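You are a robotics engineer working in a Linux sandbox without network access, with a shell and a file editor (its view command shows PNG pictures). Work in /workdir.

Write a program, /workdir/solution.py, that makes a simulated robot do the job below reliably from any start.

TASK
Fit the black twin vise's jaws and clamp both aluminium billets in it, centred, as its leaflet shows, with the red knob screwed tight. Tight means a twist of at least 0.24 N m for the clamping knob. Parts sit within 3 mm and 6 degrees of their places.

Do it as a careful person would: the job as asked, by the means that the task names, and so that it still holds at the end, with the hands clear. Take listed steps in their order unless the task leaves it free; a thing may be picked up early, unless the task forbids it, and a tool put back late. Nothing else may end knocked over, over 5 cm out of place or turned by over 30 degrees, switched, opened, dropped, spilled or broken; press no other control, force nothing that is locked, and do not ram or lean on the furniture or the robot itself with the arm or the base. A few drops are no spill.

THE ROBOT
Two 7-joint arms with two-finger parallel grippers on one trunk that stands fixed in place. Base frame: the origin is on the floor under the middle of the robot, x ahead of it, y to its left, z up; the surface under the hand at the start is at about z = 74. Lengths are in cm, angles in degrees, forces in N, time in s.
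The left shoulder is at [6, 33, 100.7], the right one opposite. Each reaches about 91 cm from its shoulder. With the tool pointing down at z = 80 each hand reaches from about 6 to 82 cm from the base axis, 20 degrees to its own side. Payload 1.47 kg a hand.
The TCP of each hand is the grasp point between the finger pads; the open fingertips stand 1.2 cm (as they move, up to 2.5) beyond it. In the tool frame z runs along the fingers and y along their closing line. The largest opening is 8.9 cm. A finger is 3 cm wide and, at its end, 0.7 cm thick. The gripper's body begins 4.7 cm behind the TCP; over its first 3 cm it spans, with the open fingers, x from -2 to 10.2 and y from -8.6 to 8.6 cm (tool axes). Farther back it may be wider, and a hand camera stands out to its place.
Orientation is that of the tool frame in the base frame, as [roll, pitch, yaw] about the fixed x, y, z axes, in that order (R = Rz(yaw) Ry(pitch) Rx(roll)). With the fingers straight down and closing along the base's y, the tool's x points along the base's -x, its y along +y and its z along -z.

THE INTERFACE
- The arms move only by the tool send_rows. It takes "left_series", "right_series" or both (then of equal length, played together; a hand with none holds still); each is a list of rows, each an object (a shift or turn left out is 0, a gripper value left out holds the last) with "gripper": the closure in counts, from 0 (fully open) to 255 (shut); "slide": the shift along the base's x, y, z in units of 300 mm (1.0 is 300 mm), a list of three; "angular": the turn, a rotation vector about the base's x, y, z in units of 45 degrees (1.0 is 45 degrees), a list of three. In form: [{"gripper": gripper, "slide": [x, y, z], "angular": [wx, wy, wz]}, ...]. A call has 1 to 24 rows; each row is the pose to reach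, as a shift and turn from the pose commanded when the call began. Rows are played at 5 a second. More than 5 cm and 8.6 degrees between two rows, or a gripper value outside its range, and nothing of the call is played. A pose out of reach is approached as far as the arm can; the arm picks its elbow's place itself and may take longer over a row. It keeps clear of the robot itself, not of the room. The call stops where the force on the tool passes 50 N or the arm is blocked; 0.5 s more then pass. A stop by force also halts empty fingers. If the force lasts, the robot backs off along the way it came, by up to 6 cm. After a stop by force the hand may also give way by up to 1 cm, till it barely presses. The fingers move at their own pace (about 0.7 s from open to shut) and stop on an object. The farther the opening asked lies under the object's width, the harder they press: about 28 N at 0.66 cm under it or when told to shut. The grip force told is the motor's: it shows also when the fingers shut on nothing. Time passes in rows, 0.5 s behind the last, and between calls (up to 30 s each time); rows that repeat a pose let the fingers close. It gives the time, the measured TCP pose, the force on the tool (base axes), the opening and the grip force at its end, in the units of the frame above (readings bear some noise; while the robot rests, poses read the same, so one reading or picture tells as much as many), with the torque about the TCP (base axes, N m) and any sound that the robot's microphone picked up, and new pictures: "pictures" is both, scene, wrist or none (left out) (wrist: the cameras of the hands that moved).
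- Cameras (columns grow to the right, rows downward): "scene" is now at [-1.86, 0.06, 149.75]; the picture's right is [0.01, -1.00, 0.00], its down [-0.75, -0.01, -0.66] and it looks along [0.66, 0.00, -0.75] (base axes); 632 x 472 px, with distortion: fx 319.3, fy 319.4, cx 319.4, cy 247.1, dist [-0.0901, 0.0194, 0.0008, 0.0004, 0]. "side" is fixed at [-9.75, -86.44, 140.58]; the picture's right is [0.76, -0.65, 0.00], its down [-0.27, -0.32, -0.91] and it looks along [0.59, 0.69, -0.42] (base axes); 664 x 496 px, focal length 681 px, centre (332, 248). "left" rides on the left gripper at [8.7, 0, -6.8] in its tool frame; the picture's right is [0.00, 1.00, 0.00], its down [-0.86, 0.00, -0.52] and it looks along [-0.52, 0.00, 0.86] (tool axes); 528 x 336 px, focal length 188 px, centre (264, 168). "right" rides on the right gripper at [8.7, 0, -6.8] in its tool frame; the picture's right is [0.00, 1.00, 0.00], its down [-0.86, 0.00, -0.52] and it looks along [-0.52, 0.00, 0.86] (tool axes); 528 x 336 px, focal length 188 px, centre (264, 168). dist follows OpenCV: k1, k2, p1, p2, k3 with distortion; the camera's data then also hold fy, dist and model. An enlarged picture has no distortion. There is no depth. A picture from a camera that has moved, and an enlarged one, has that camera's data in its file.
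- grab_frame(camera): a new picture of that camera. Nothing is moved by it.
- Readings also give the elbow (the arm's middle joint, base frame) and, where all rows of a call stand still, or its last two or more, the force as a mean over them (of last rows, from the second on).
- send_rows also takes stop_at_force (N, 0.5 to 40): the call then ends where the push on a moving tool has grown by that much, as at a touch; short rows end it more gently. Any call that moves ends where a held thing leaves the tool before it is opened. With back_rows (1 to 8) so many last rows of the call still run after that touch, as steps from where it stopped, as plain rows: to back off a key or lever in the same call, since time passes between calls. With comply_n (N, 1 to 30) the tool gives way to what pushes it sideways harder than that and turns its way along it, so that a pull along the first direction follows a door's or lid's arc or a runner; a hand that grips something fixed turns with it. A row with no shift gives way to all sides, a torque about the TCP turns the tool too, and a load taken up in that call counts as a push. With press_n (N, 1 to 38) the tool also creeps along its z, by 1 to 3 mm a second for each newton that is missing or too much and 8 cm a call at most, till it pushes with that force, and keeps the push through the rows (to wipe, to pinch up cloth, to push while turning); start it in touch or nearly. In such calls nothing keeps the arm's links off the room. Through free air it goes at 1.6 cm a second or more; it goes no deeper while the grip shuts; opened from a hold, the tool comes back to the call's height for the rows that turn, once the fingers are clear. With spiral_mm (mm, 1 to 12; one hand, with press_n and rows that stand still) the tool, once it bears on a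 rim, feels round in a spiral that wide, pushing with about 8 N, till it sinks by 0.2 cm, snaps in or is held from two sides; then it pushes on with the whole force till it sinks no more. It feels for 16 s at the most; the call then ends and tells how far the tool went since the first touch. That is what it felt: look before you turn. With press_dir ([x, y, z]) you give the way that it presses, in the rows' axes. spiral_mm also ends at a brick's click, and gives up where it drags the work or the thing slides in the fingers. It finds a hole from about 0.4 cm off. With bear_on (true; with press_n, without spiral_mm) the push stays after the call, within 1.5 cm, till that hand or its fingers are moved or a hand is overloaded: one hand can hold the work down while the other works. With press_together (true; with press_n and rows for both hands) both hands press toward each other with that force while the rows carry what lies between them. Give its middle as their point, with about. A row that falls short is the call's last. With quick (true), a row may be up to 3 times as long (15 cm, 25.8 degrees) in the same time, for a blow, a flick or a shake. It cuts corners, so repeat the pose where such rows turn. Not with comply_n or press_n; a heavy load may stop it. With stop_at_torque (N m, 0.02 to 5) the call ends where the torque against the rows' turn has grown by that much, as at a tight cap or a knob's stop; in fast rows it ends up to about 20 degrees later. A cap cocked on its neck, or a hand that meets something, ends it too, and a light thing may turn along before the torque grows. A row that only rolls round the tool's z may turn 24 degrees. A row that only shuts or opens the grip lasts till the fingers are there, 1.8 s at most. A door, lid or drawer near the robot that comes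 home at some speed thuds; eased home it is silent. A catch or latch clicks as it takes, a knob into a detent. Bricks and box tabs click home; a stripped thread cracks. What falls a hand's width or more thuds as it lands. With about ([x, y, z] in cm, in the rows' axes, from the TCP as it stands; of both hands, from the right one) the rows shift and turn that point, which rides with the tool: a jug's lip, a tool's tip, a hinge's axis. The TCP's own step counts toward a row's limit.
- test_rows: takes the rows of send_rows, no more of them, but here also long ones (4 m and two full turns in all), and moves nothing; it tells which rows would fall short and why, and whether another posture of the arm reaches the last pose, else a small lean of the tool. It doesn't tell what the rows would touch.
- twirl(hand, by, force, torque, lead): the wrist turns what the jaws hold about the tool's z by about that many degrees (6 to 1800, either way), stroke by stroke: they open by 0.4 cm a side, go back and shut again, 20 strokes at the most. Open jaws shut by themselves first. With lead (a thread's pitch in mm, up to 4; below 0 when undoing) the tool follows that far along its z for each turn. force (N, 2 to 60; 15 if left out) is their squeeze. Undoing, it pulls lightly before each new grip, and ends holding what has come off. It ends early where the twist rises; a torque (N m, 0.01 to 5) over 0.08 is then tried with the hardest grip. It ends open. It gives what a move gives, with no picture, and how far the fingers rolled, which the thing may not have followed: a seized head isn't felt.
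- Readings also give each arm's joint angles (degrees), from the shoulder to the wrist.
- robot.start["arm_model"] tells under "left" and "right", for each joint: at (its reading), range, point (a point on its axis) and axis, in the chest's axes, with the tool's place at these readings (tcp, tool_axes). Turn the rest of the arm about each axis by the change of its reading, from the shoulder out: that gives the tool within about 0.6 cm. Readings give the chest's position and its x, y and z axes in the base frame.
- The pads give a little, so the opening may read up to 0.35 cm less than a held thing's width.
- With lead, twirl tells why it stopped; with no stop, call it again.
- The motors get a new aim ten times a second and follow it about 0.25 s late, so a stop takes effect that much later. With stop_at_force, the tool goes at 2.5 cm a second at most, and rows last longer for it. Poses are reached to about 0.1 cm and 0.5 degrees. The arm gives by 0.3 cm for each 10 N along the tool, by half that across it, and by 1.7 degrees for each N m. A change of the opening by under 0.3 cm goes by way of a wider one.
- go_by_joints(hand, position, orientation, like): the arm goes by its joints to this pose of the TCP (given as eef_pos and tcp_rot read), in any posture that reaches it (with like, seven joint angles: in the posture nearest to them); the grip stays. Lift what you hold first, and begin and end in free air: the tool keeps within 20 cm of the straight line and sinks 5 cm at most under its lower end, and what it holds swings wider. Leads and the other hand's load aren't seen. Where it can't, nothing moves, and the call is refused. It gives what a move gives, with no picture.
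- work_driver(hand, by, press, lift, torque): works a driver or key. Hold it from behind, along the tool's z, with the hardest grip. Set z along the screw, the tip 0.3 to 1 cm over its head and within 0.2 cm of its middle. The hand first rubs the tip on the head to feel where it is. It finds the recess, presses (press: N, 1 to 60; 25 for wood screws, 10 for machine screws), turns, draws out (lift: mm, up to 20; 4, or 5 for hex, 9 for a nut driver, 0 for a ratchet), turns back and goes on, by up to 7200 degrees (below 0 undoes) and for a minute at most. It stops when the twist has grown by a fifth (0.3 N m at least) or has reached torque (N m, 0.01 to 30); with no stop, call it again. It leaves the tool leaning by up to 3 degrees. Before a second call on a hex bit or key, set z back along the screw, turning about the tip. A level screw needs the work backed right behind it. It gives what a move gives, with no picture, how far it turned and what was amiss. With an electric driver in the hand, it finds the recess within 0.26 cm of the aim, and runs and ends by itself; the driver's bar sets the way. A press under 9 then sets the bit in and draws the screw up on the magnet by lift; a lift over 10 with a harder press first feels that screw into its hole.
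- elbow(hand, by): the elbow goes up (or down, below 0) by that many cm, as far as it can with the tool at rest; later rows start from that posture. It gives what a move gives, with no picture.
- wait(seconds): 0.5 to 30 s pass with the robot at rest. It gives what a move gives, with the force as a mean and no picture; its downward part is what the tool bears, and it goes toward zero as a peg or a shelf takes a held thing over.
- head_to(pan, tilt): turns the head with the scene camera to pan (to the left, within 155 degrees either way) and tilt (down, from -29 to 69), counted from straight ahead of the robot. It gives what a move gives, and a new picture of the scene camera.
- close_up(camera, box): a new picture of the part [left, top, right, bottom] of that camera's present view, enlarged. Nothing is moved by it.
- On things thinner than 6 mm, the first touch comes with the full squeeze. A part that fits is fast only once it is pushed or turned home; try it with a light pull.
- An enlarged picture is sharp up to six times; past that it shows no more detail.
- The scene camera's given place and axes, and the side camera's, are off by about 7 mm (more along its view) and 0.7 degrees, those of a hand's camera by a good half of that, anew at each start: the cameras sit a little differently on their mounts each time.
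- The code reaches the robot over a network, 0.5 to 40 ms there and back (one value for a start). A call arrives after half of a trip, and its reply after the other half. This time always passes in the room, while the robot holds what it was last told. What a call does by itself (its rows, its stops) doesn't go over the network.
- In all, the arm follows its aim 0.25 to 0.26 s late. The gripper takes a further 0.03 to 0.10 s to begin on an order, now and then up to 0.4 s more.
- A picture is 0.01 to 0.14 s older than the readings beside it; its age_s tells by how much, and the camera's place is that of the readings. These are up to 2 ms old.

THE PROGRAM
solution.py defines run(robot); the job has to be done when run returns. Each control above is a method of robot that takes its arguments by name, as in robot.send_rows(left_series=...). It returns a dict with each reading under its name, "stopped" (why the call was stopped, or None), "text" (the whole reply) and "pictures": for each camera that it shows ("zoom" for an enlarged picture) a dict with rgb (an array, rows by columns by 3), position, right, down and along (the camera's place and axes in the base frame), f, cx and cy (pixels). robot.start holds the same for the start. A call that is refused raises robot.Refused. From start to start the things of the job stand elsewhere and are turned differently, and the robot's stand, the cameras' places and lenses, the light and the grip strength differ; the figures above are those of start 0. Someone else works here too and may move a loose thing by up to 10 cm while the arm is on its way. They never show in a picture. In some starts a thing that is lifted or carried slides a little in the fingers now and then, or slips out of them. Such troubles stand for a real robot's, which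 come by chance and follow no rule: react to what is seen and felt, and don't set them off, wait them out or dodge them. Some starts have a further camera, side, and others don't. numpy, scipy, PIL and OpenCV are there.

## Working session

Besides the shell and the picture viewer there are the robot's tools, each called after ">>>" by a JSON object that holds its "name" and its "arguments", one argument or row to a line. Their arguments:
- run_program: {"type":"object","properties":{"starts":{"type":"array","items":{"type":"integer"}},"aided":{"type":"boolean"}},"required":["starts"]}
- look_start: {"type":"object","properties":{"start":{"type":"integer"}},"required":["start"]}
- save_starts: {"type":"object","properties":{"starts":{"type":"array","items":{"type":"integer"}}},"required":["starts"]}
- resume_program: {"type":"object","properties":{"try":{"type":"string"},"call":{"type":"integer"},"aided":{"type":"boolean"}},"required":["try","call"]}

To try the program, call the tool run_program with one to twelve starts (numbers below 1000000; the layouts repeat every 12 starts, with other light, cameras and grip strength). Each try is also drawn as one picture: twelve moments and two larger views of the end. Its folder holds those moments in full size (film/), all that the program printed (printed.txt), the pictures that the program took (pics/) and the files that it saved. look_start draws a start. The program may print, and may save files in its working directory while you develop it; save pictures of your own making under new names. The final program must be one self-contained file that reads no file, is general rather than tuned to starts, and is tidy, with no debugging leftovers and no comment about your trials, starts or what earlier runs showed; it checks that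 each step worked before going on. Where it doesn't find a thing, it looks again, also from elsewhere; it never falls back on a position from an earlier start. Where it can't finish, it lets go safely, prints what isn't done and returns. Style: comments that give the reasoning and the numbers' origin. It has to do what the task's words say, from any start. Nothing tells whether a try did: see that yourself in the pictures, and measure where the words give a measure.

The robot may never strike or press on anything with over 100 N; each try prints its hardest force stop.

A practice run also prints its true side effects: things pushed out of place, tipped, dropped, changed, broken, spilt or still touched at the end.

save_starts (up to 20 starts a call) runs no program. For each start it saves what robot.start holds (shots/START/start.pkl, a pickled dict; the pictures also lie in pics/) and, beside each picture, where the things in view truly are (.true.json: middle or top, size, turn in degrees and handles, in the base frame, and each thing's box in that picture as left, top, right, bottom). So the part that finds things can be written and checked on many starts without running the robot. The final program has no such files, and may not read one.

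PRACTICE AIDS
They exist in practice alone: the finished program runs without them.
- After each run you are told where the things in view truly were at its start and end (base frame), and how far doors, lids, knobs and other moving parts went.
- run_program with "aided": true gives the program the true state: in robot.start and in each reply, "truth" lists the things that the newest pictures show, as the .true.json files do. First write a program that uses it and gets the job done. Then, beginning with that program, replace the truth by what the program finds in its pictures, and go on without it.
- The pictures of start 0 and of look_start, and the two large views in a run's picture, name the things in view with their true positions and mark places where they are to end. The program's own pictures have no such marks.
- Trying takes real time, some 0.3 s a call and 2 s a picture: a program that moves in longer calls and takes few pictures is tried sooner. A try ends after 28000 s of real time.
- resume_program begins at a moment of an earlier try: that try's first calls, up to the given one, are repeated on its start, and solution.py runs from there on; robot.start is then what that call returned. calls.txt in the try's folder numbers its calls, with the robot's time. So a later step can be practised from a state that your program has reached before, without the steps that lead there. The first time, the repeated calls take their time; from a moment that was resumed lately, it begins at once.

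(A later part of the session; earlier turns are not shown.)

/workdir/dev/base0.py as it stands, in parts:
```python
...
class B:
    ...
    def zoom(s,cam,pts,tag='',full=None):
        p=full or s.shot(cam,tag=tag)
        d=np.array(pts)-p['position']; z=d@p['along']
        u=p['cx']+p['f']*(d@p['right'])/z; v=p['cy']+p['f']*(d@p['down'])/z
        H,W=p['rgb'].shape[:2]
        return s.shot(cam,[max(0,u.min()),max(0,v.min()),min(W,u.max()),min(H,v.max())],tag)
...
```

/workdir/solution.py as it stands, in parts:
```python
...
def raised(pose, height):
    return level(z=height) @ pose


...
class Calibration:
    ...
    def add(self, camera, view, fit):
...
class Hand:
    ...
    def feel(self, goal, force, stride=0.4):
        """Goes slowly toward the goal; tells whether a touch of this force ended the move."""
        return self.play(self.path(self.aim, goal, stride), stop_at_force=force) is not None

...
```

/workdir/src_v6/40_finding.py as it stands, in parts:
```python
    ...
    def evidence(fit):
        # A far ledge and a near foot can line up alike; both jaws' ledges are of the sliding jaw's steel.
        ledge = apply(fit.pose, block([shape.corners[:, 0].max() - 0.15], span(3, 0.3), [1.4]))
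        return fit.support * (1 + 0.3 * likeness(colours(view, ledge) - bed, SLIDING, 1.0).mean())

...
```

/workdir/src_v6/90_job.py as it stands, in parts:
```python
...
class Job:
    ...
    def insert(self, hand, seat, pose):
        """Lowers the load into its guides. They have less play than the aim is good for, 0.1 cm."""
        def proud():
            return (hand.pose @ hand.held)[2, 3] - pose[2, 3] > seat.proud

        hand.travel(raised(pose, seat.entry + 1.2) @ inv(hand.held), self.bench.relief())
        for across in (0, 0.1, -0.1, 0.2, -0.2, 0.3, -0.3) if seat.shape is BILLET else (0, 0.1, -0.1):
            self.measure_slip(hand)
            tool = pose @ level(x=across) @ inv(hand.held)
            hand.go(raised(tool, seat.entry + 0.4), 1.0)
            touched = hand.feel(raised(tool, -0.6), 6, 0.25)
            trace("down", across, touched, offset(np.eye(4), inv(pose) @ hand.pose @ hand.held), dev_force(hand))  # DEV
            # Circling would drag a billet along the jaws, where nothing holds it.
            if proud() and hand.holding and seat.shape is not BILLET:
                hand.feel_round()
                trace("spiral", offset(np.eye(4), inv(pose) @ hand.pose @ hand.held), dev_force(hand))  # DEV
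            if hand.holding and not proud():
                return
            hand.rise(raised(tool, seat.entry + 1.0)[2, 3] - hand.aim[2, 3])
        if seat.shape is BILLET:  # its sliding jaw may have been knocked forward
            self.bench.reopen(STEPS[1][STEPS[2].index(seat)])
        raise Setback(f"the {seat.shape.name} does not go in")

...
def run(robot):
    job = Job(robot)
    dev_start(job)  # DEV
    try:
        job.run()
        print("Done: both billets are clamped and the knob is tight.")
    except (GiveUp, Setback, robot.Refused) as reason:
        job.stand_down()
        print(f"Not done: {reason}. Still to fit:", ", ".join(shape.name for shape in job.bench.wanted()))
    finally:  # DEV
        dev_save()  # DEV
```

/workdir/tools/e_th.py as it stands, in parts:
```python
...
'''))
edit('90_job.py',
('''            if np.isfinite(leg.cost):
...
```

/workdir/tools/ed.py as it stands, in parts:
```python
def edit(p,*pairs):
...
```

>>> {"name": "run_program", "arguments": {
  "starts": [71200,71201,71202,71203,71204,71205,71206,71207,71208,71209,71210,71211]
}}

```text
start 71200: the program ran to its end; ended at 537 s after 354 calls; force stops 0; side effects: none; picture: runs/034_start71200/film.png
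truly, at the start (base frame, cm): fixed jaw middle [56.7, 11.5, 75.1], turned -87.0 degrees; sliding jaw middle [70.0, 22.7, 75.1], turned -59.0 degrees; aluminium billet middle [75.2, 14.2, 75.7], turned 19.0 degrees; fixed jaw middle [57.3, -16.3, 75.1], turned 64.0 degrees; sliding jaw middle [69.3, -21.7, 75.1], turned 116.0 degrees; aluminium billet middle [78.8, -20.9, 75.7], turned 34.0 degrees; brass wedge middle [66.1, 11.6, 75.6], turned -83.0 degrees; clamping knob middle [71.6, -30.4, 75.8], turned -93.0 degrees; twist drill middle [64.9, 31.0, 79.2], turned -90.0 degrees; gold collet middle [64.9, 37.0, 76.0], turned -90.0 degrees; ruby stylus middle [71.1, 31.0, 78.6], turned -90.0 degrees
truly, at the end (base frame, cm): fixed jaw middle [68.0, 5.7, 81.1], turned 90.0 degrees; sliding jaw middle [68.0, -0.9, 81.1], turned 90.0 degrees; aluminium billet middle [68.0, 2.1, 83.1], turned -90.0 degrees; fixed jaw middle [68.0, -11.7, 81.1], turned -90.0 degrees; sliding jaw middle [68.0, -5.1, 81.1], turned -90.0 degrees; aluminium billet middle [68.0, -8.2, 83.1], turned 90.0 degrees; brass wedge middle [68.1, -3.0, 81.8], turned 90.0 degrees; clamping knob middle [68.0, -3.0, 85.2], turned -98.0 degrees; collet chuck middle [67.5, 69.5, 80.9], turned -50.0 degrees; gold collet middle [64.9, 37.0, 76.0], turned -90.0 degrees
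Done: both billets are clamped and the knob is tight.

start 71201: the program ran to its end; ended at 659 s after 440 calls; force stops 0; side effects: none; picture: runs/034_start71201/film.png
truly, at the start (base frame, cm): fixed jaw middle [64.2, 14.6, 75.1], turned -85.0 degrees; sliding jaw middle [53.0, 9.9, 75.1], turned -80.0 degrees; aluminium billet middle [74.0, 13.6, 75.7], turned 25.0 degrees; fixed jaw middle [62.8, -16.5, 75.1], turned 54.0 degrees; sliding jaw middle [54.6, -29.0, 75.1], turned 116.0 degrees; aluminium billet middle [79.2, -17.9, 75.7], turned 4.0 degrees; brass wedge middle [74.6, 25.0, 75.6], turned -88.0 degrees; clamping knob middle [72.7, -28.5, 75.8], turned -66.0 degrees
truly, at the end (base frame, cm): fixed jaw middle [68.0, 5.7, 81.1], turned 90.0 degrees; sliding jaw middle [68.0, -0.9, 81.1], turned 90.0 degrees; aluminium billet middle [67.9, 2.2, 83.1], turned -90.0 degrees; fixed jaw middle [68.0, -11.7, 81.1], turned -90.0 degrees; sliding jaw middle [68.0, -5.1, 81.1], turned -90.0 degrees; aluminium billet middle [67.9, -8.2, 83.1], turned 90.0 degrees; brass wedge middle [68.1, -3.0, 81.8], turned 90.0 degrees; clamping knob middle [68.0, -3.0, 85.2], turned -41.0 degrees; collet chuck middle [67.5, 69.5, 80.9], turned -50.0 degrees; gold collet middle [64.9, 37.0, 76.0], turned -90.0 degrees
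Setback: the left arm stopped: stopped in row 2 (left hand): the held thing left the tool; the commanded pose is now the measured one
Done: both billets are clamped and the knob is tight.

start 71202: the program ran to its end; ended at 834 s after 512 calls; force stops 0; side effects: none; picture: runs/034_start71202/film.png
truly, at the start (base frame, cm): fixed jaw middle [55.0, 8.3, 75.1], turned -87.0 degrees; sliding jaw middle [54.1, 21.2, 75.1], turned -61.0 degrees; aluminium billet middle [73.5, 12.5, 75.7], turned 24.0 degrees; fixed jaw middle [55.0, -13.2, 75.1], turned 128.0 degrees; sliding jaw middle [72.9, -20.9, 75.1], turned 59.0 degrees; aluminium billet middle [82.4, -13.9, 75.7], turned -5.0 degrees; brass wedge middle [75.5, 24.8, 75.6], turned -78.0 degrees; clamping knob middle [63.1, -23.7, 75.8], turned -82.0 degrees
truly, at the end (base frame, cm): fixed jaw middle [68.0, 5.7, 81.1], turned 90.0 degrees; sliding jaw middle [68.0, -0.9, 81.1], turned 90.0 degrees; aluminium billet middle [68.1, 2.2, 83.1], turned -90.0 degrees; fixed jaw middle [68.0, -11.7, 81.1], turned -90.0 degrees; sliding jaw middle [68.0, -5.1, 81.1], turned -90.0 degrees; aluminium billet middle [68.1, -8.2, 83.1], turned 90.0 degrees; brass wedge middle [68.1, -3.0, 81.8], turned -89.0 degrees; clamping knob middle [68.0, -3.0, 85.2], turned -105.0 degrees; collet chuck middle [67.5, 69.5, 80.9], turned -50.0 degrees; gold collet middle [64.9, 37.0, 76.0], turned -90.0 degrees
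Setback: the fixed jaw is not where it was seen
Setback: the left arm stopped: stopped in row 11 (left hand): the held thing left the tool; the commanded pose is now the measured one
Done: both billets are clamped and the knob is tight.

start 71203: the program ran to its end; ended at 554 s after 352 calls; force stops 0; side effects: none; picture: runs/034_start71203/film.png
truly, at the start (base frame, cm): fixed jaw middle [59.5, 12.1, 75.1], turned -76.0 degrees; sliding jaw middle [64.7, 20.8, 75.1], turned -73.0 degrees; aluminium billet middle [74.1, 13.2, 75.7], turned -7.0 degrees; fixed jaw middle [52.2, -16.2, 75.1], turned 76.0 degrees; sliding jaw middle [77.3, -20.4, 75.1], turned 108.0 degrees; aluminium billet middle [79.6, -10.7, 75.7], turned 29.0 degrees; brass wedge middle [75.8, 23.1, 75.6], turned -92.0 degrees; clamping knob middle [67.1, -23.5, 75.8], turned -81.0 degrees
truly, at the end (base frame, cm): fixed jaw middle [68.0, 5.7, 81.1], turned 90.0 degrees; sliding jaw middle [68.0, -0.9, 81.1], turned 90.0 degrees; aluminium billet middle [68.0, 2.2, 83.1], turned 90.0 degrees; fixed jaw middle [68.0, -11.7, 81.1], turned -90.0 degrees; sliding jaw middle [68.0, -5.2, 81.1], turned -90.0 degrees; aluminium billet middle [68.1, -8.2, 83.1], turned 90.0 degrees; brass wedge middle [68.0, -3.0, 81.8], turned -90.0 degrees; clamping knob middle [68.0, -3.0, 85.2], turned -99.0 degrees; collet chuck middle [67.5, 69.5, 80.9], turned -50.0 degrees; gold collet middle [64.9, 37.0, 76.0], turned -90.0 degrees; twist drill middle [64.9, 31.0, 79.2], turned -90.0 degrees
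Done: both billets are clamped and the knob is tight.

start 71204: the program ran to its end; ended at 595 s after 412 calls; force stops 0; side effects: none; picture: runs/034_start71204/film.png
truly, at the start (base frame, cm): fixed jaw middle [61.8, 12.8, 75.1], turned -67.0 degrees; sliding jaw middle [67.5, 24.3, 75.1], turned -130.0 degrees; aluminium billet middle [75.3, 14.2, 75.7], turned -28.0 degrees; fixed jaw middle [67.4, -21.5, 75.1], turned 97.0 degrees; sliding jaw middle [58.3, -15.1, 75.1], turned 87.0 degrees; aluminium billet middle [77.6, -21.6, 75.7], turned 23.0 degrees; brass wedge middle [76.8, 21.8, 75.6], turned -86.0 degrees; clamping knob middle [86.6, -24.6, 75.8], turned -98.0 degrees; twist drill middle [64.9, 31.0, 79.2], turned -90.0 degrees; gold collet middle [64.9, 37.0, 76.0], turned -90.0 degrees; ruby stylus middle [71.1, 31.0, 78.6], turned -90.0 degrees
truly, at the end (base frame, cm): fixed jaw middle [68.0, 5.7, 81.1], turned 90.0 degrees; sliding jaw middle [68.0, -0.9, 81.1], turned 90.0 degrees; aluminium billet middle [68.0, 2.2, 83.1], turned -90.0 degrees; fixed jaw middle [68.0, -11.7, 81.1], turned -90.0 degrees; sliding jaw middle [68.0, -5.1, 81.1], turned -90.0 degrees; aluminium billet middle [68.0, -8.2, 83.1], turned -90.0 degrees; brass wedge middle [68.0, -3.0, 81.8], turned -90.0 degrees; clamping knob middle [68.0, -3.0, 85.2], turned 162.0 degrees; collet chuck middle [67.5, 69.5, 80.9], turned -50.0 degrees; gold collet middle [64.9, 37.0, 76.0], turned -90.0 degrees; twist drill middle [64.9, 31.0, 79.2], turned -90.0 degrees
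Done: both billets are clamped and the knob is tight.

start 71205: the program ran to its end; ended at 660 s after 432 calls; force stops 0; side effects: none; picture: runs/034_start71205/film.png
truly, at the start (base frame, cm): fixed jaw middle [57.9, 5.1, 75.1], turned -112.0 degrees; sliding jaw middle [60.3, 19.0, 75.1], turned -94.0 degrees; aluminium billet middle [77.5, 15.0, 75.7], turned 21.0 degrees; fixed jaw middle [58.1, -14.7, 75.1], turned 121.0 degrees; sliding jaw middle [64.7, -26.6, 75.1], turned 111.0 degrees; aluminium billet middle [77.8, -22.1, 75.7], turned -1.0 degrees; brass wedge middle [64.4, 12.2, 75.6], turned -106.0 degrees; clamping knob middle [76.3, -30.6, 75.8], turned -126.0 degrees; twist drill middle [64.9, 31.0, 79.2], turned -90.0 degrees; ruby stylus middle [71.1, 31.0, 78.6], turned -90.0 degrees; gold collet middle [64.9, 37.0, 76.0], turned -90.0 degrees; collet nut middle [71.1, 36.8, 77.1], turned -90.0 degrees
truly, at the end (base frame, cm): fixed jaw middle [68.0, -11.7, 81.1], turned -89.0 degrees; sliding jaw middle [68.0, -0.9, 81.1], turned 90.0 degrees; aluminium billet middle [68.0, 2.2, 83.1], turned -90.0 degrees; fixed jaw middle [68.0, 5.7, 81.1], turned 90.0 degrees; sliding jaw middle [68.0, -5.1, 81.1], turned -90.0 degrees; aluminium billet middle [68.1, -8.2, 83.1], turned -90.0 degrees; brass wedge middle [68.0, -3.0, 81.8], turned -90.0 degrees; clamping knob middle [68.0, -3.0, 85.2], turned -176.0 degrees; collet chuck middle [67.5, 69.5, 80.9], turned -50.0 degrees; gold collet middle [64.9, 37.0, 76.0], turned -90.0 degrees
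Setback: the aluminium billet did not come along
Setback: the fingers did not close on the clamping knob as they should
Done: both billets are clamped and the knob is tight.

start 71206: the program ran to its end; ended at 862 s after 556 calls; force stops 0; side effects: none; picture: runs/034_start71206/film.png
truly, at the start (base frame, cm): fixed jaw middle [59.9, 12.5, 75.1], turned -77.0 degrees; sliding jaw middle [60.5, 22.2, 75.1], turned -63.0 degrees; aluminium billet middle [79.0, 15.7, 75.7], turned -5.0 degrees; fixed jaw middle [55.7, -14.4, 75.1], turned 111.0 degrees; sliding jaw middle [62.9, -29.0, 75.1], turned 124.0 degrees; aluminium billet middle [72.5, -19.4, 75.7], turned -33.0 degrees; brass wedge middle [74.0, 24.9, 75.6], turned -108.0 degrees; clamping knob middle [74.6, -29.9, 75.8], turned -80.0 degrees; twist drill middle [64.9, 31.0, 79.2], turned -90.0 degrees; gold collet middle [64.9, 37.0, 76.0], turned -90.0 degrees
truly, at the end (base frame, cm): fixed jaw middle [68.0, 5.7, 81.1], turned 90.0 degrees; sliding jaw middle [68.0, -0.9, 81.1], turned 90.0 degrees; aluminium billet middle [68.0, 2.1, 83.1], turned -90.0 degrees; fixed jaw middle [68.0, -11.7, 81.1], turned -90.0 degrees; sliding jaw middle [68.0, -5.2, 81.1], turned -90.0 degrees; aluminium billet middle [68.0, -8.2, 83.1], turned 90.0 degrees; brass wedge middle [68.1, -3.0, 81.8], turned 90.0 degrees; clamping knob middle [68.0, -3.0, 85.2], turned -60.0 degrees; collet chuck middle [67.5, 69.5, 80.9], turned -50.0 degrees; gold collet middle [64.9, 37.0, 76.0], turned -90.0 degrees
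Setback: the fingers did not close on the fixed jaw as they should
Setback: the fixed jaw did not come along
Setback: the sliding jaw did not come along
Setback: the left arm stopped: stopped in row 7 (left hand): the held thing left the tool; the commanded pose is now the measured one
Done: both billets are clamped and the knob is tight.

start 71207: the program ran to its end; ended at 571 s after 383 calls; force stops 0; side effects: none; picture: runs/034_start71207/film.png
truly, at the start (base frame, cm): fixed jaw middle [54.4, 8.8, 75.1], turned -59.0 degrees; sliding jaw middle [71.5, 24.6, 75.1], turned -81.0 degrees; aluminium billet middle [74.7, 11.3, 75.7], turned 26.0 degrees; fixed jaw middle [58.2, -19.4, 75.1], turned 81.0 degrees; sliding jaw middle [60.9, -27.8, 75.1], turned 80.0 degrees; aluminium billet middle [75.7, -18.3, 75.7], turned -31.0 degrees; brass wedge middle [63.5, 11.9, 75.6], turned -78.0 degrees; clamping knob middle [86.9, -28.6, 75.8], turned -128.0 degrees; twist drill middle [64.9, 31.0, 79.2], turned -90.0 degrees; gold collet middle [64.9, 37.0, 76.0], turned -90.0 degrees; ruby stylus middle [71.1, 31.0, 78.6], turned -90.0 degrees
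truly, at the end (base frame, cm): fixed jaw middle [68.0, 5.7, 81.1], turned 90.0 degrees; sliding jaw middle [68.0, -0.9, 81.1], turned 90.0 degrees; aluminium billet middle [68.0, 2.1, 83.1], turned -90.0 degrees; fixed jaw middle [68.0, -11.7, 81.1], turned -90.0 degrees; sliding jaw middle [68.0, -5.2, 81.1], turned -90.0 degrees; aluminium billet middle [68.0, -8.2, 83.1], turned -90.0 degrees; brass wedge middle [68.0, -3.0, 81.8], turned -90.0 degrees; clamping knob middle [68.0, -3.0, 85.2], turned 108.0 degrees; collet chuck middle [67.5, 69.5, 80.9], turned -50.0 degrees; gold collet middle [64.9, 37.0, 76.0], turned -90.0 degrees; twist drill middle [64.9, 31.0, 79.2], turned -90.0 degrees
Done: both billets are clamped and the knob is tight.

start 71208: the program ran to its end; ended at 549 s after 370 calls; force stops 0; side effects: none; picture: runs/034_start71208/film.png
truly, at the start (base frame, cm): fixed jaw middle [57.7, 11.4, 75.1], turned -85.0 degrees; sliding jaw middle [67.8, 24.0, 75.1], turned -93.0 degrees; aluminium billet middle [75.0, 15.9, 75.7], turned 1.0 degrees; fixed jaw middle [56.5, -9.0, 75.1], turned 105.0 degrees; sliding jaw middle [56.0, -19.3, 75.1], turned 125.0 degrees; aluminium billet middle [67.0, -20.0, 75.7], turned -29.0 degrees; brass wedge middle [66.6, 15.8, 75.6], turned -74.0 degrees; clamping knob middle [62.7, -30.6, 75.8], turned -90.0 degrees; twist drill middle [64.9, 31.0, 79.2], turned -90.0 degrees; gold collet middle [64.9, 37.0, 76.0], turned -90.0 degrees; ruby stylus middle [71.1, 31.0, 78.6], turned -90.0 degrees
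truly, at the end (base frame, cm): fixed jaw middle [68.0, 5.7, 81.1], turned 90.0 degrees; sliding jaw middle [68.0, -0.9, 81.1], turned 90.0 degrees; aluminium billet middle [68.1, 2.1, 83.1], turned -90.0 degrees; fixed jaw middle [68.0, -11.7, 81.1], turned -90.0 degrees; sliding jaw middle [68.0, -5.1, 81.1], turned -90.0 degrees; aluminium billet middle [68.1, -8.2, 83.1], turned 90.0 degrees; brass wedge middle [68.0, -3.0, 81.8], turned -90.0 degrees; clamping knob middle [68.0, -3.0, 85.2], turned 153.0 degrees; collet chuck middle [67.5, 69.5, 80.9], turned -50.0 degrees; gold collet middle [64.9, 37.0, 76.0], turned -90.0 degrees; twist drill middle [64.9, 31.0, 79.2], turned -90.0 degrees
Done: both billets are clamped and the knob is tight.

start 71209: the program ran to its end; ended at 608 s after 408 calls; force stops 0; side effects: none; picture: runs/034_start71209/film.png
truly, at the start (base frame, cm): fixed jaw middle [55.8, 5.5, 75.1], turned -106.0 degrees; sliding jaw middle [55.8, 15.3, 75.1], turned -102.0 degrees; aluminium billet middle [75.3, 16.5, 75.7], turned 30.0 degrees; fixed jaw middle [62.5, -20.5, 75.1], turned 89.0 degrees; sliding jaw middle [74.4, -23.3, 75.1], turned 88.0 degrees; aluminium billet middle [80.0, -11.2, 75.7], turned 5.0 degrees; brass wedge middle [66.4, 14.2, 75.6], turned -112.0 degrees; clamping knob middle [81.2, -29.6, 75.8], turned -76.0 degrees; twist drill middle [64.9, 31.0, 79.2], turned -90.0 degrees; gold collet middle [64.9, 37.0, 76.0], turned -90.0 degrees; ruby stylus middle [71.1, 31.0, 78.6], turned -90.0 degrees; collet nut middle [71.1, 36.8, 77.1], turned -90.0 degrees
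truly, at the end (base frame, cm): fixed jaw middle [68.0, 5.7, 81.1], turned 90.0 degrees; sliding jaw middle [68.0, -0.9, 81.1], turned 90.0 degrees; aluminium billet middle [68.1, 2.1, 83.1], turned -90.0 degrees; fixed jaw middle [68.0, -11.7, 81.1], turned -90.0 degrees; sliding jaw middle [68.0, -5.1, 81.1], turned -90.0 degrees; aluminium billet middle [68.0, -8.2, 83.1], turned 90.0 degrees; brass wedge middle [68.0, -3.0, 81.8], turned 90.0 degrees; clamping knob middle [68.0, -3.0, 85.2], turned 161.0 degrees; collet chuck middle [67.5, 69.5, 80.9], turned -50.0 degrees; gold collet middle [64.9, 37.0, 76.0], turned -90.0 degrees
Done: both billets are clamped and the knob is tight.

start 71210: the program ran to its end; ended at 585 s after 399 calls; force stops 0; side effects: none; picture: runs/034_start71210/film.png
truly, at the start (base frame, cm): fixed jaw middle [60.6, 11.2, 75.1], turned -68.0 degrees; sliding jaw middle [59.9, 22.2, 75.1], turned -97.0 degrees; aluminium billet middle [70.4, 13.5, 75.7], turned -9.0 degrees; fixed jaw middle [58.6, -20.7, 75.1], turned 102.0 degrees; sliding jaw middle [72.8, -21.5, 75.1], turned 90.0 degrees; aluminium billet middle [76.0, -14.9, 75.7], turned -2.0 degrees; brass wedge middle [78.9, 26.1, 75.6], turned -78.0 degrees; clamping knob middle [70.2, -30.7, 75.8], turned -122.0 degrees; twist drill middle [64.9, 31.0, 79.2], turned -90.0 degrees; gold collet middle [64.9, 37.0, 76.0], turned -90.0 degrees; ruby stylus middle [71.1, 31.0, 78.6], turned -90.0 degrees; collet nut middle [71.1, 36.8, 77.1], turned -90.0 degrees
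truly, at the end (base frame, cm): fixed jaw middle [68.0, 5.7, 81.1], turned 90.0 degrees; sliding jaw middle [68.0, -0.9, 81.1], turned 90.0 degrees; aluminium billet middle [68.0, 2.2, 83.1], turned 90.0 degrees; fixed jaw middle [68.0, -11.7, 81.1], turned -90.0 degrees; sliding jaw middle [68.0, -5.1, 81.1], turned -90.0 degrees; aluminium billet middle [68.1, -8.1, 83.1], turned 90.0 degrees; brass wedge middle [68.0, -3.0, 81.8], turned 90.0 degrees; clamping knob middle [68.0, -3.0, 85.2], turned -122.0 degrees; collet chuck middle [67.5, 69.5, 80.9], turned -50.0 degrees; gold collet middle [64.9, 37.0, 76.0], turned -90.0 degrees
Setback: the fixed jaw is not where it was seen
Done: both billets are clamped and the knob is tight.

start 71211: the program ran to its end; ended at 555 s after 380 calls; force stops 0; side effects: none; picture: runs/034_start71211/film.png
truly, at the start (base frame, cm): fixed jaw middle [57.7, 2.7, 75.1], turned -116.0 degrees; sliding jaw middle [53.1, 15.4, 75.1], turned -72.0 degrees; aluminium billet middle [78.7, 13.8, 75.7], turned -27.0 degrees; fixed jaw middle [61.9, -21.9, 75.1], turned 97.0 degrees; sliding jaw middle [57.3, -30.2, 75.1], turned 99.0 degrees; aluminium billet middle [75.5, -21.1, 75.7], turned -22.0 degrees; brass wedge middle [68.4, 12.2, 75.6], turned -99.0 degrees; clamping knob middle [76.8, -30.4, 75.8], turned -109.0 degrees; twist drill middle [64.9, 31.0, 79.2], turned -90.0 degrees; gold collet middle [64.9, 37.0, 76.0], turned -90.0 degrees; ruby stylus middle [71.1, 31.0, 78.6], turned -90.0 degrees; collet nut middle [71.1, 36.8, 77.1], turned -90.0 degrees
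truly, at the end (base frame, cm): fixed jaw middle [68.0, 5.7, 81.1], turned 90.0 degrees; sliding jaw middle [68.0, -0.9, 81.1], turned 90.0 degrees; aluminium billet middle [68.0, 2.1, 83.1], turned -90.0 degrees; fixed jaw middle [68.0, -11.7, 81.1], turned -90.0 degrees; sliding jaw middle [68.0, -5.1, 81.1], turned -90.0 degrees; aluminium billet middle [68.0, -8.2, 83.1], turned 90.0 degrees; brass wedge middle [68.1, -3.0, 81.8], turned -90.0 degrees; clamping knob middle [68.0, -3.0, 85.2], turned 75.0 degrees; collet chuck middle [67.5, 69.5, 80.9], turned -50.0 degrees; gold collet middle [64.9, 37.0, 76.0], turned -90.0 degrees; twist drill middle [64.9, 31.0, 79.2], turned -90.0 degrees
Done: both billets are clamped and the knob is tight.
```

```bash
cd /workdir && python3 - <<'EOF'
import ast,re,glob,cv2,numpy as np,collections
s=open('solution.py').read(); t=ast.parse(s)
names=set()
for n in ast.walk(t):
    if isinstance(n,(ast.FunctionDef,ast.ClassDef)): names.add(n.name)
    elif isinstance(n,ast.Name) and isinstance(n.ctx,ast.Store): names.add(n.id)
    elif isinstance(n,ast.Attribute) and isinstance(n.ctx,ast.Store): names.add(n.attr)
    elif isinstance(n,ast.alias): names.add(n.asname or n.name)
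loads={n.id for n in ast.walk(t) if isinstance(n,ast.Name) and isinstance(n.ctx,ast.Load)}|{n.attr for n in ast.walk(t) if isinstance(n,ast.Attribute) and isinstance(n.ctx,ast.Load)}
print('unused',sorted(names-loads))
for f in ast.walk(t):
    if isinstance(f,ast.FunctionDef):
        L={n.id for n in ast.walk(f) if isinstance(n,ast.Name) and isinstance(n.ctx,ast.Load)}
        S={n.id for n in ast.walk(f) if isinstance(n,ast.Name) and isinstance(n.ctx,ast.Store)}|{a.arg for a in f.args.args}
        if S-L-{'_','self'}: print(f.name,S-L-{'_','self'})
print(re.findall(r'.*(?:open\(|truth|pickle|start \d|trial).*',s))
ims=[]
for d in sorted(glob.glob('runs/034_start*')):
    P=[p for p in sorted(glob.glob(d+'/pics/*.png')+glob.glob(d+'/pics/*.jpg'))]
    k=max(i for i,p in enumerate(P) if 'left' in p or 'right' in p)
    ims.append(cv2.resize(cv2.imread(P[k+1]),(396,252)))
cv2.imwrite('v/final.png',np.vstack([np.hstack(ims[i:i+4]) for i in (0,4,8)]))
EOF
grep -n "best = max(fits" -A2 src/40_finding.py
```

```text
unused ['_', '__init__', 'touched']
insert {'touched'}
['            def misses(trial):', '                pose = nudged(guess, trial, axes)', '    def reopen(self, seat):', '            self.bench.reopen(STEPS[1][STEPS[2].index(seat)])']
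87:    best = max(fits, key=evidence)
88-    best.others = [round(evidence(fit)) for fit in fits]  # DEV
89-    return best
```

View /workdir/v/final.png

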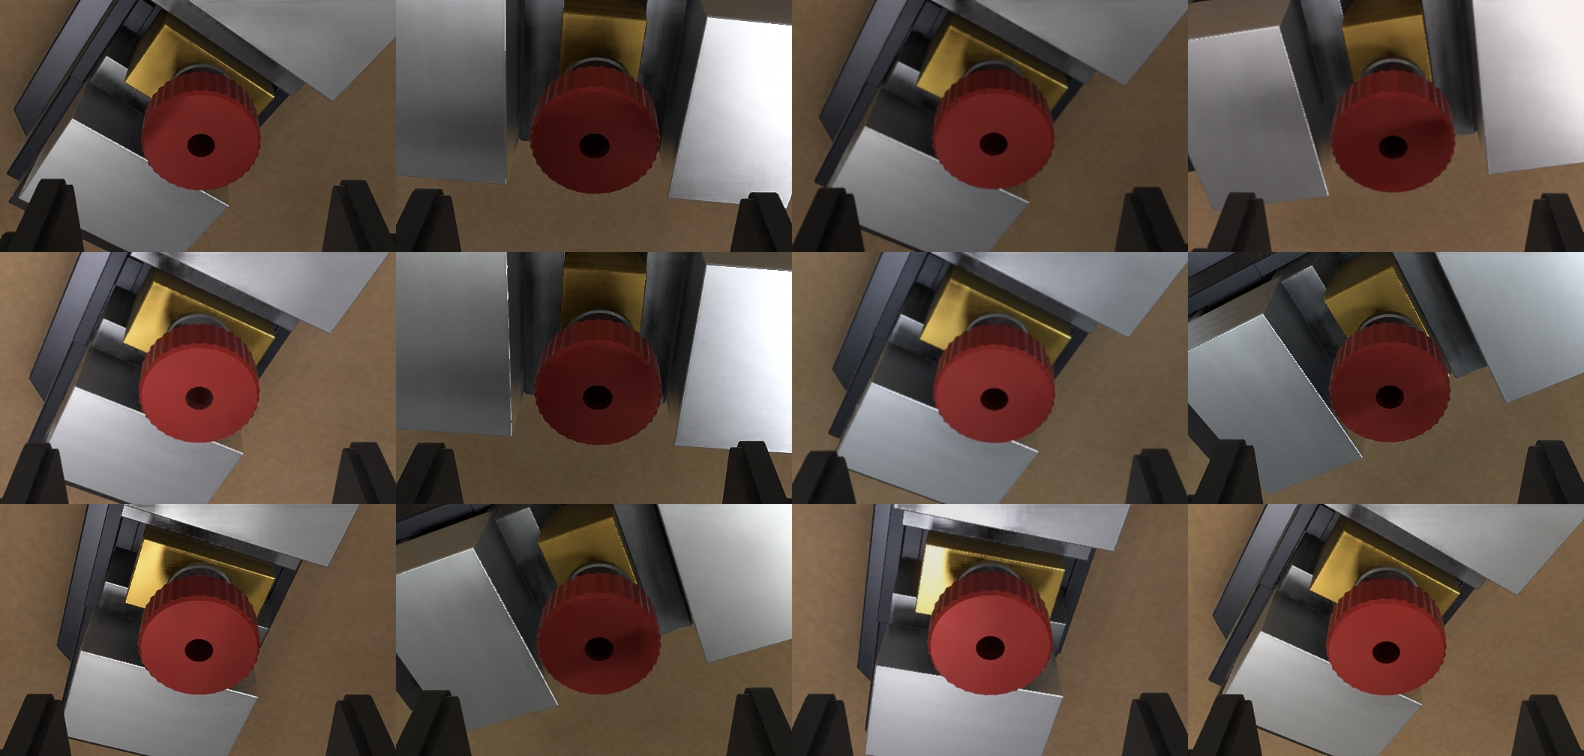

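View /workdir/start0/pics/000_scene.png

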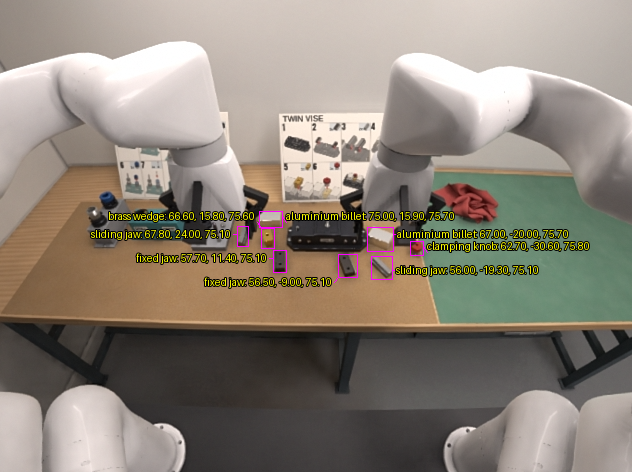

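```bash
cd /workdir/tools && cat > e_tidy.py <<'EOF'
from ed import edit
edit('40_finding.py',('''    best = max(fits, key=evidence)
    best.others = [round(evidence(fit)) for fit in fits]  # DEV
    return best
''','''    for fit in fits: fit.others = [round(evidence(f)) for f in fits]  # DEV
    return max(fits, key=evidence)
'''))
edit('90_job.py',('touched = hand.feel(raised(tool, -0.6)','hand.feel(raised(tool, -0.6)'),('across, touched, offset','across, offset'),
('print("Done: both billets are clamped and the knob is tight.")','print("Done: all eight parts are in their places and the knob is tight.")'))
EOF
python3 e_tidy.py && cd .. && python3 build.py final && grep -n "trace\|dev_\|DEV" solution.py; awk 'length>110' solution.py; ls runs | head -5; ls runs/00[1-3]_*/pics | head -70
```

```text
1733 lines
001_start0
003_start2
004_start0
005_start0
006_start0
runs/001_start0/pics:
000_left.json
000_left.png
000_right.json
000_right.png
000_scene.json
000_scene.png
000_side.json
000_side.png
001_left.json
001_left.png
001_right.json
001_right.png
001_scene.json
001_scene.png
002_zoom.json
002_zoom.png
003_zoom.json
003_zoom.png
004_zoom.json
004_zoom.png
005_zoom.json
005_zoom.png
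006_zoom.json
006_zoom.png
007_zoom.json
007_zoom.png
008_zoom.json
008_zoom.png
009_zoom.json
009_zoom.png
010_zoom.json
010_zoom.png
011_zoom.json
011_zoom.png
012_zoom.json
012_zoom.png
013_zoom.json
013_zoom.png

runs/003_start2/pics:
000_left.json
000_left.png
000_right.json
000_right.png
000_scene.json
000_scene.png
000_side.json
000_side.png
```

```bash
cd /workdir && python3 - <<'EOF'
import cv2,glob,numpy as np
ims=[cv2.resize(cv2.imread(p),(500,374)) for p in sorted(glob.glob('runs/001_start0/pics/*zoom.png'))[:9]]
cv2.imwrite('v/leaflet.png',np.vstack([np.hstack(ims[i:i+3]) for i in (0,3,6)]))
EOF
```

```text
(no output)
```

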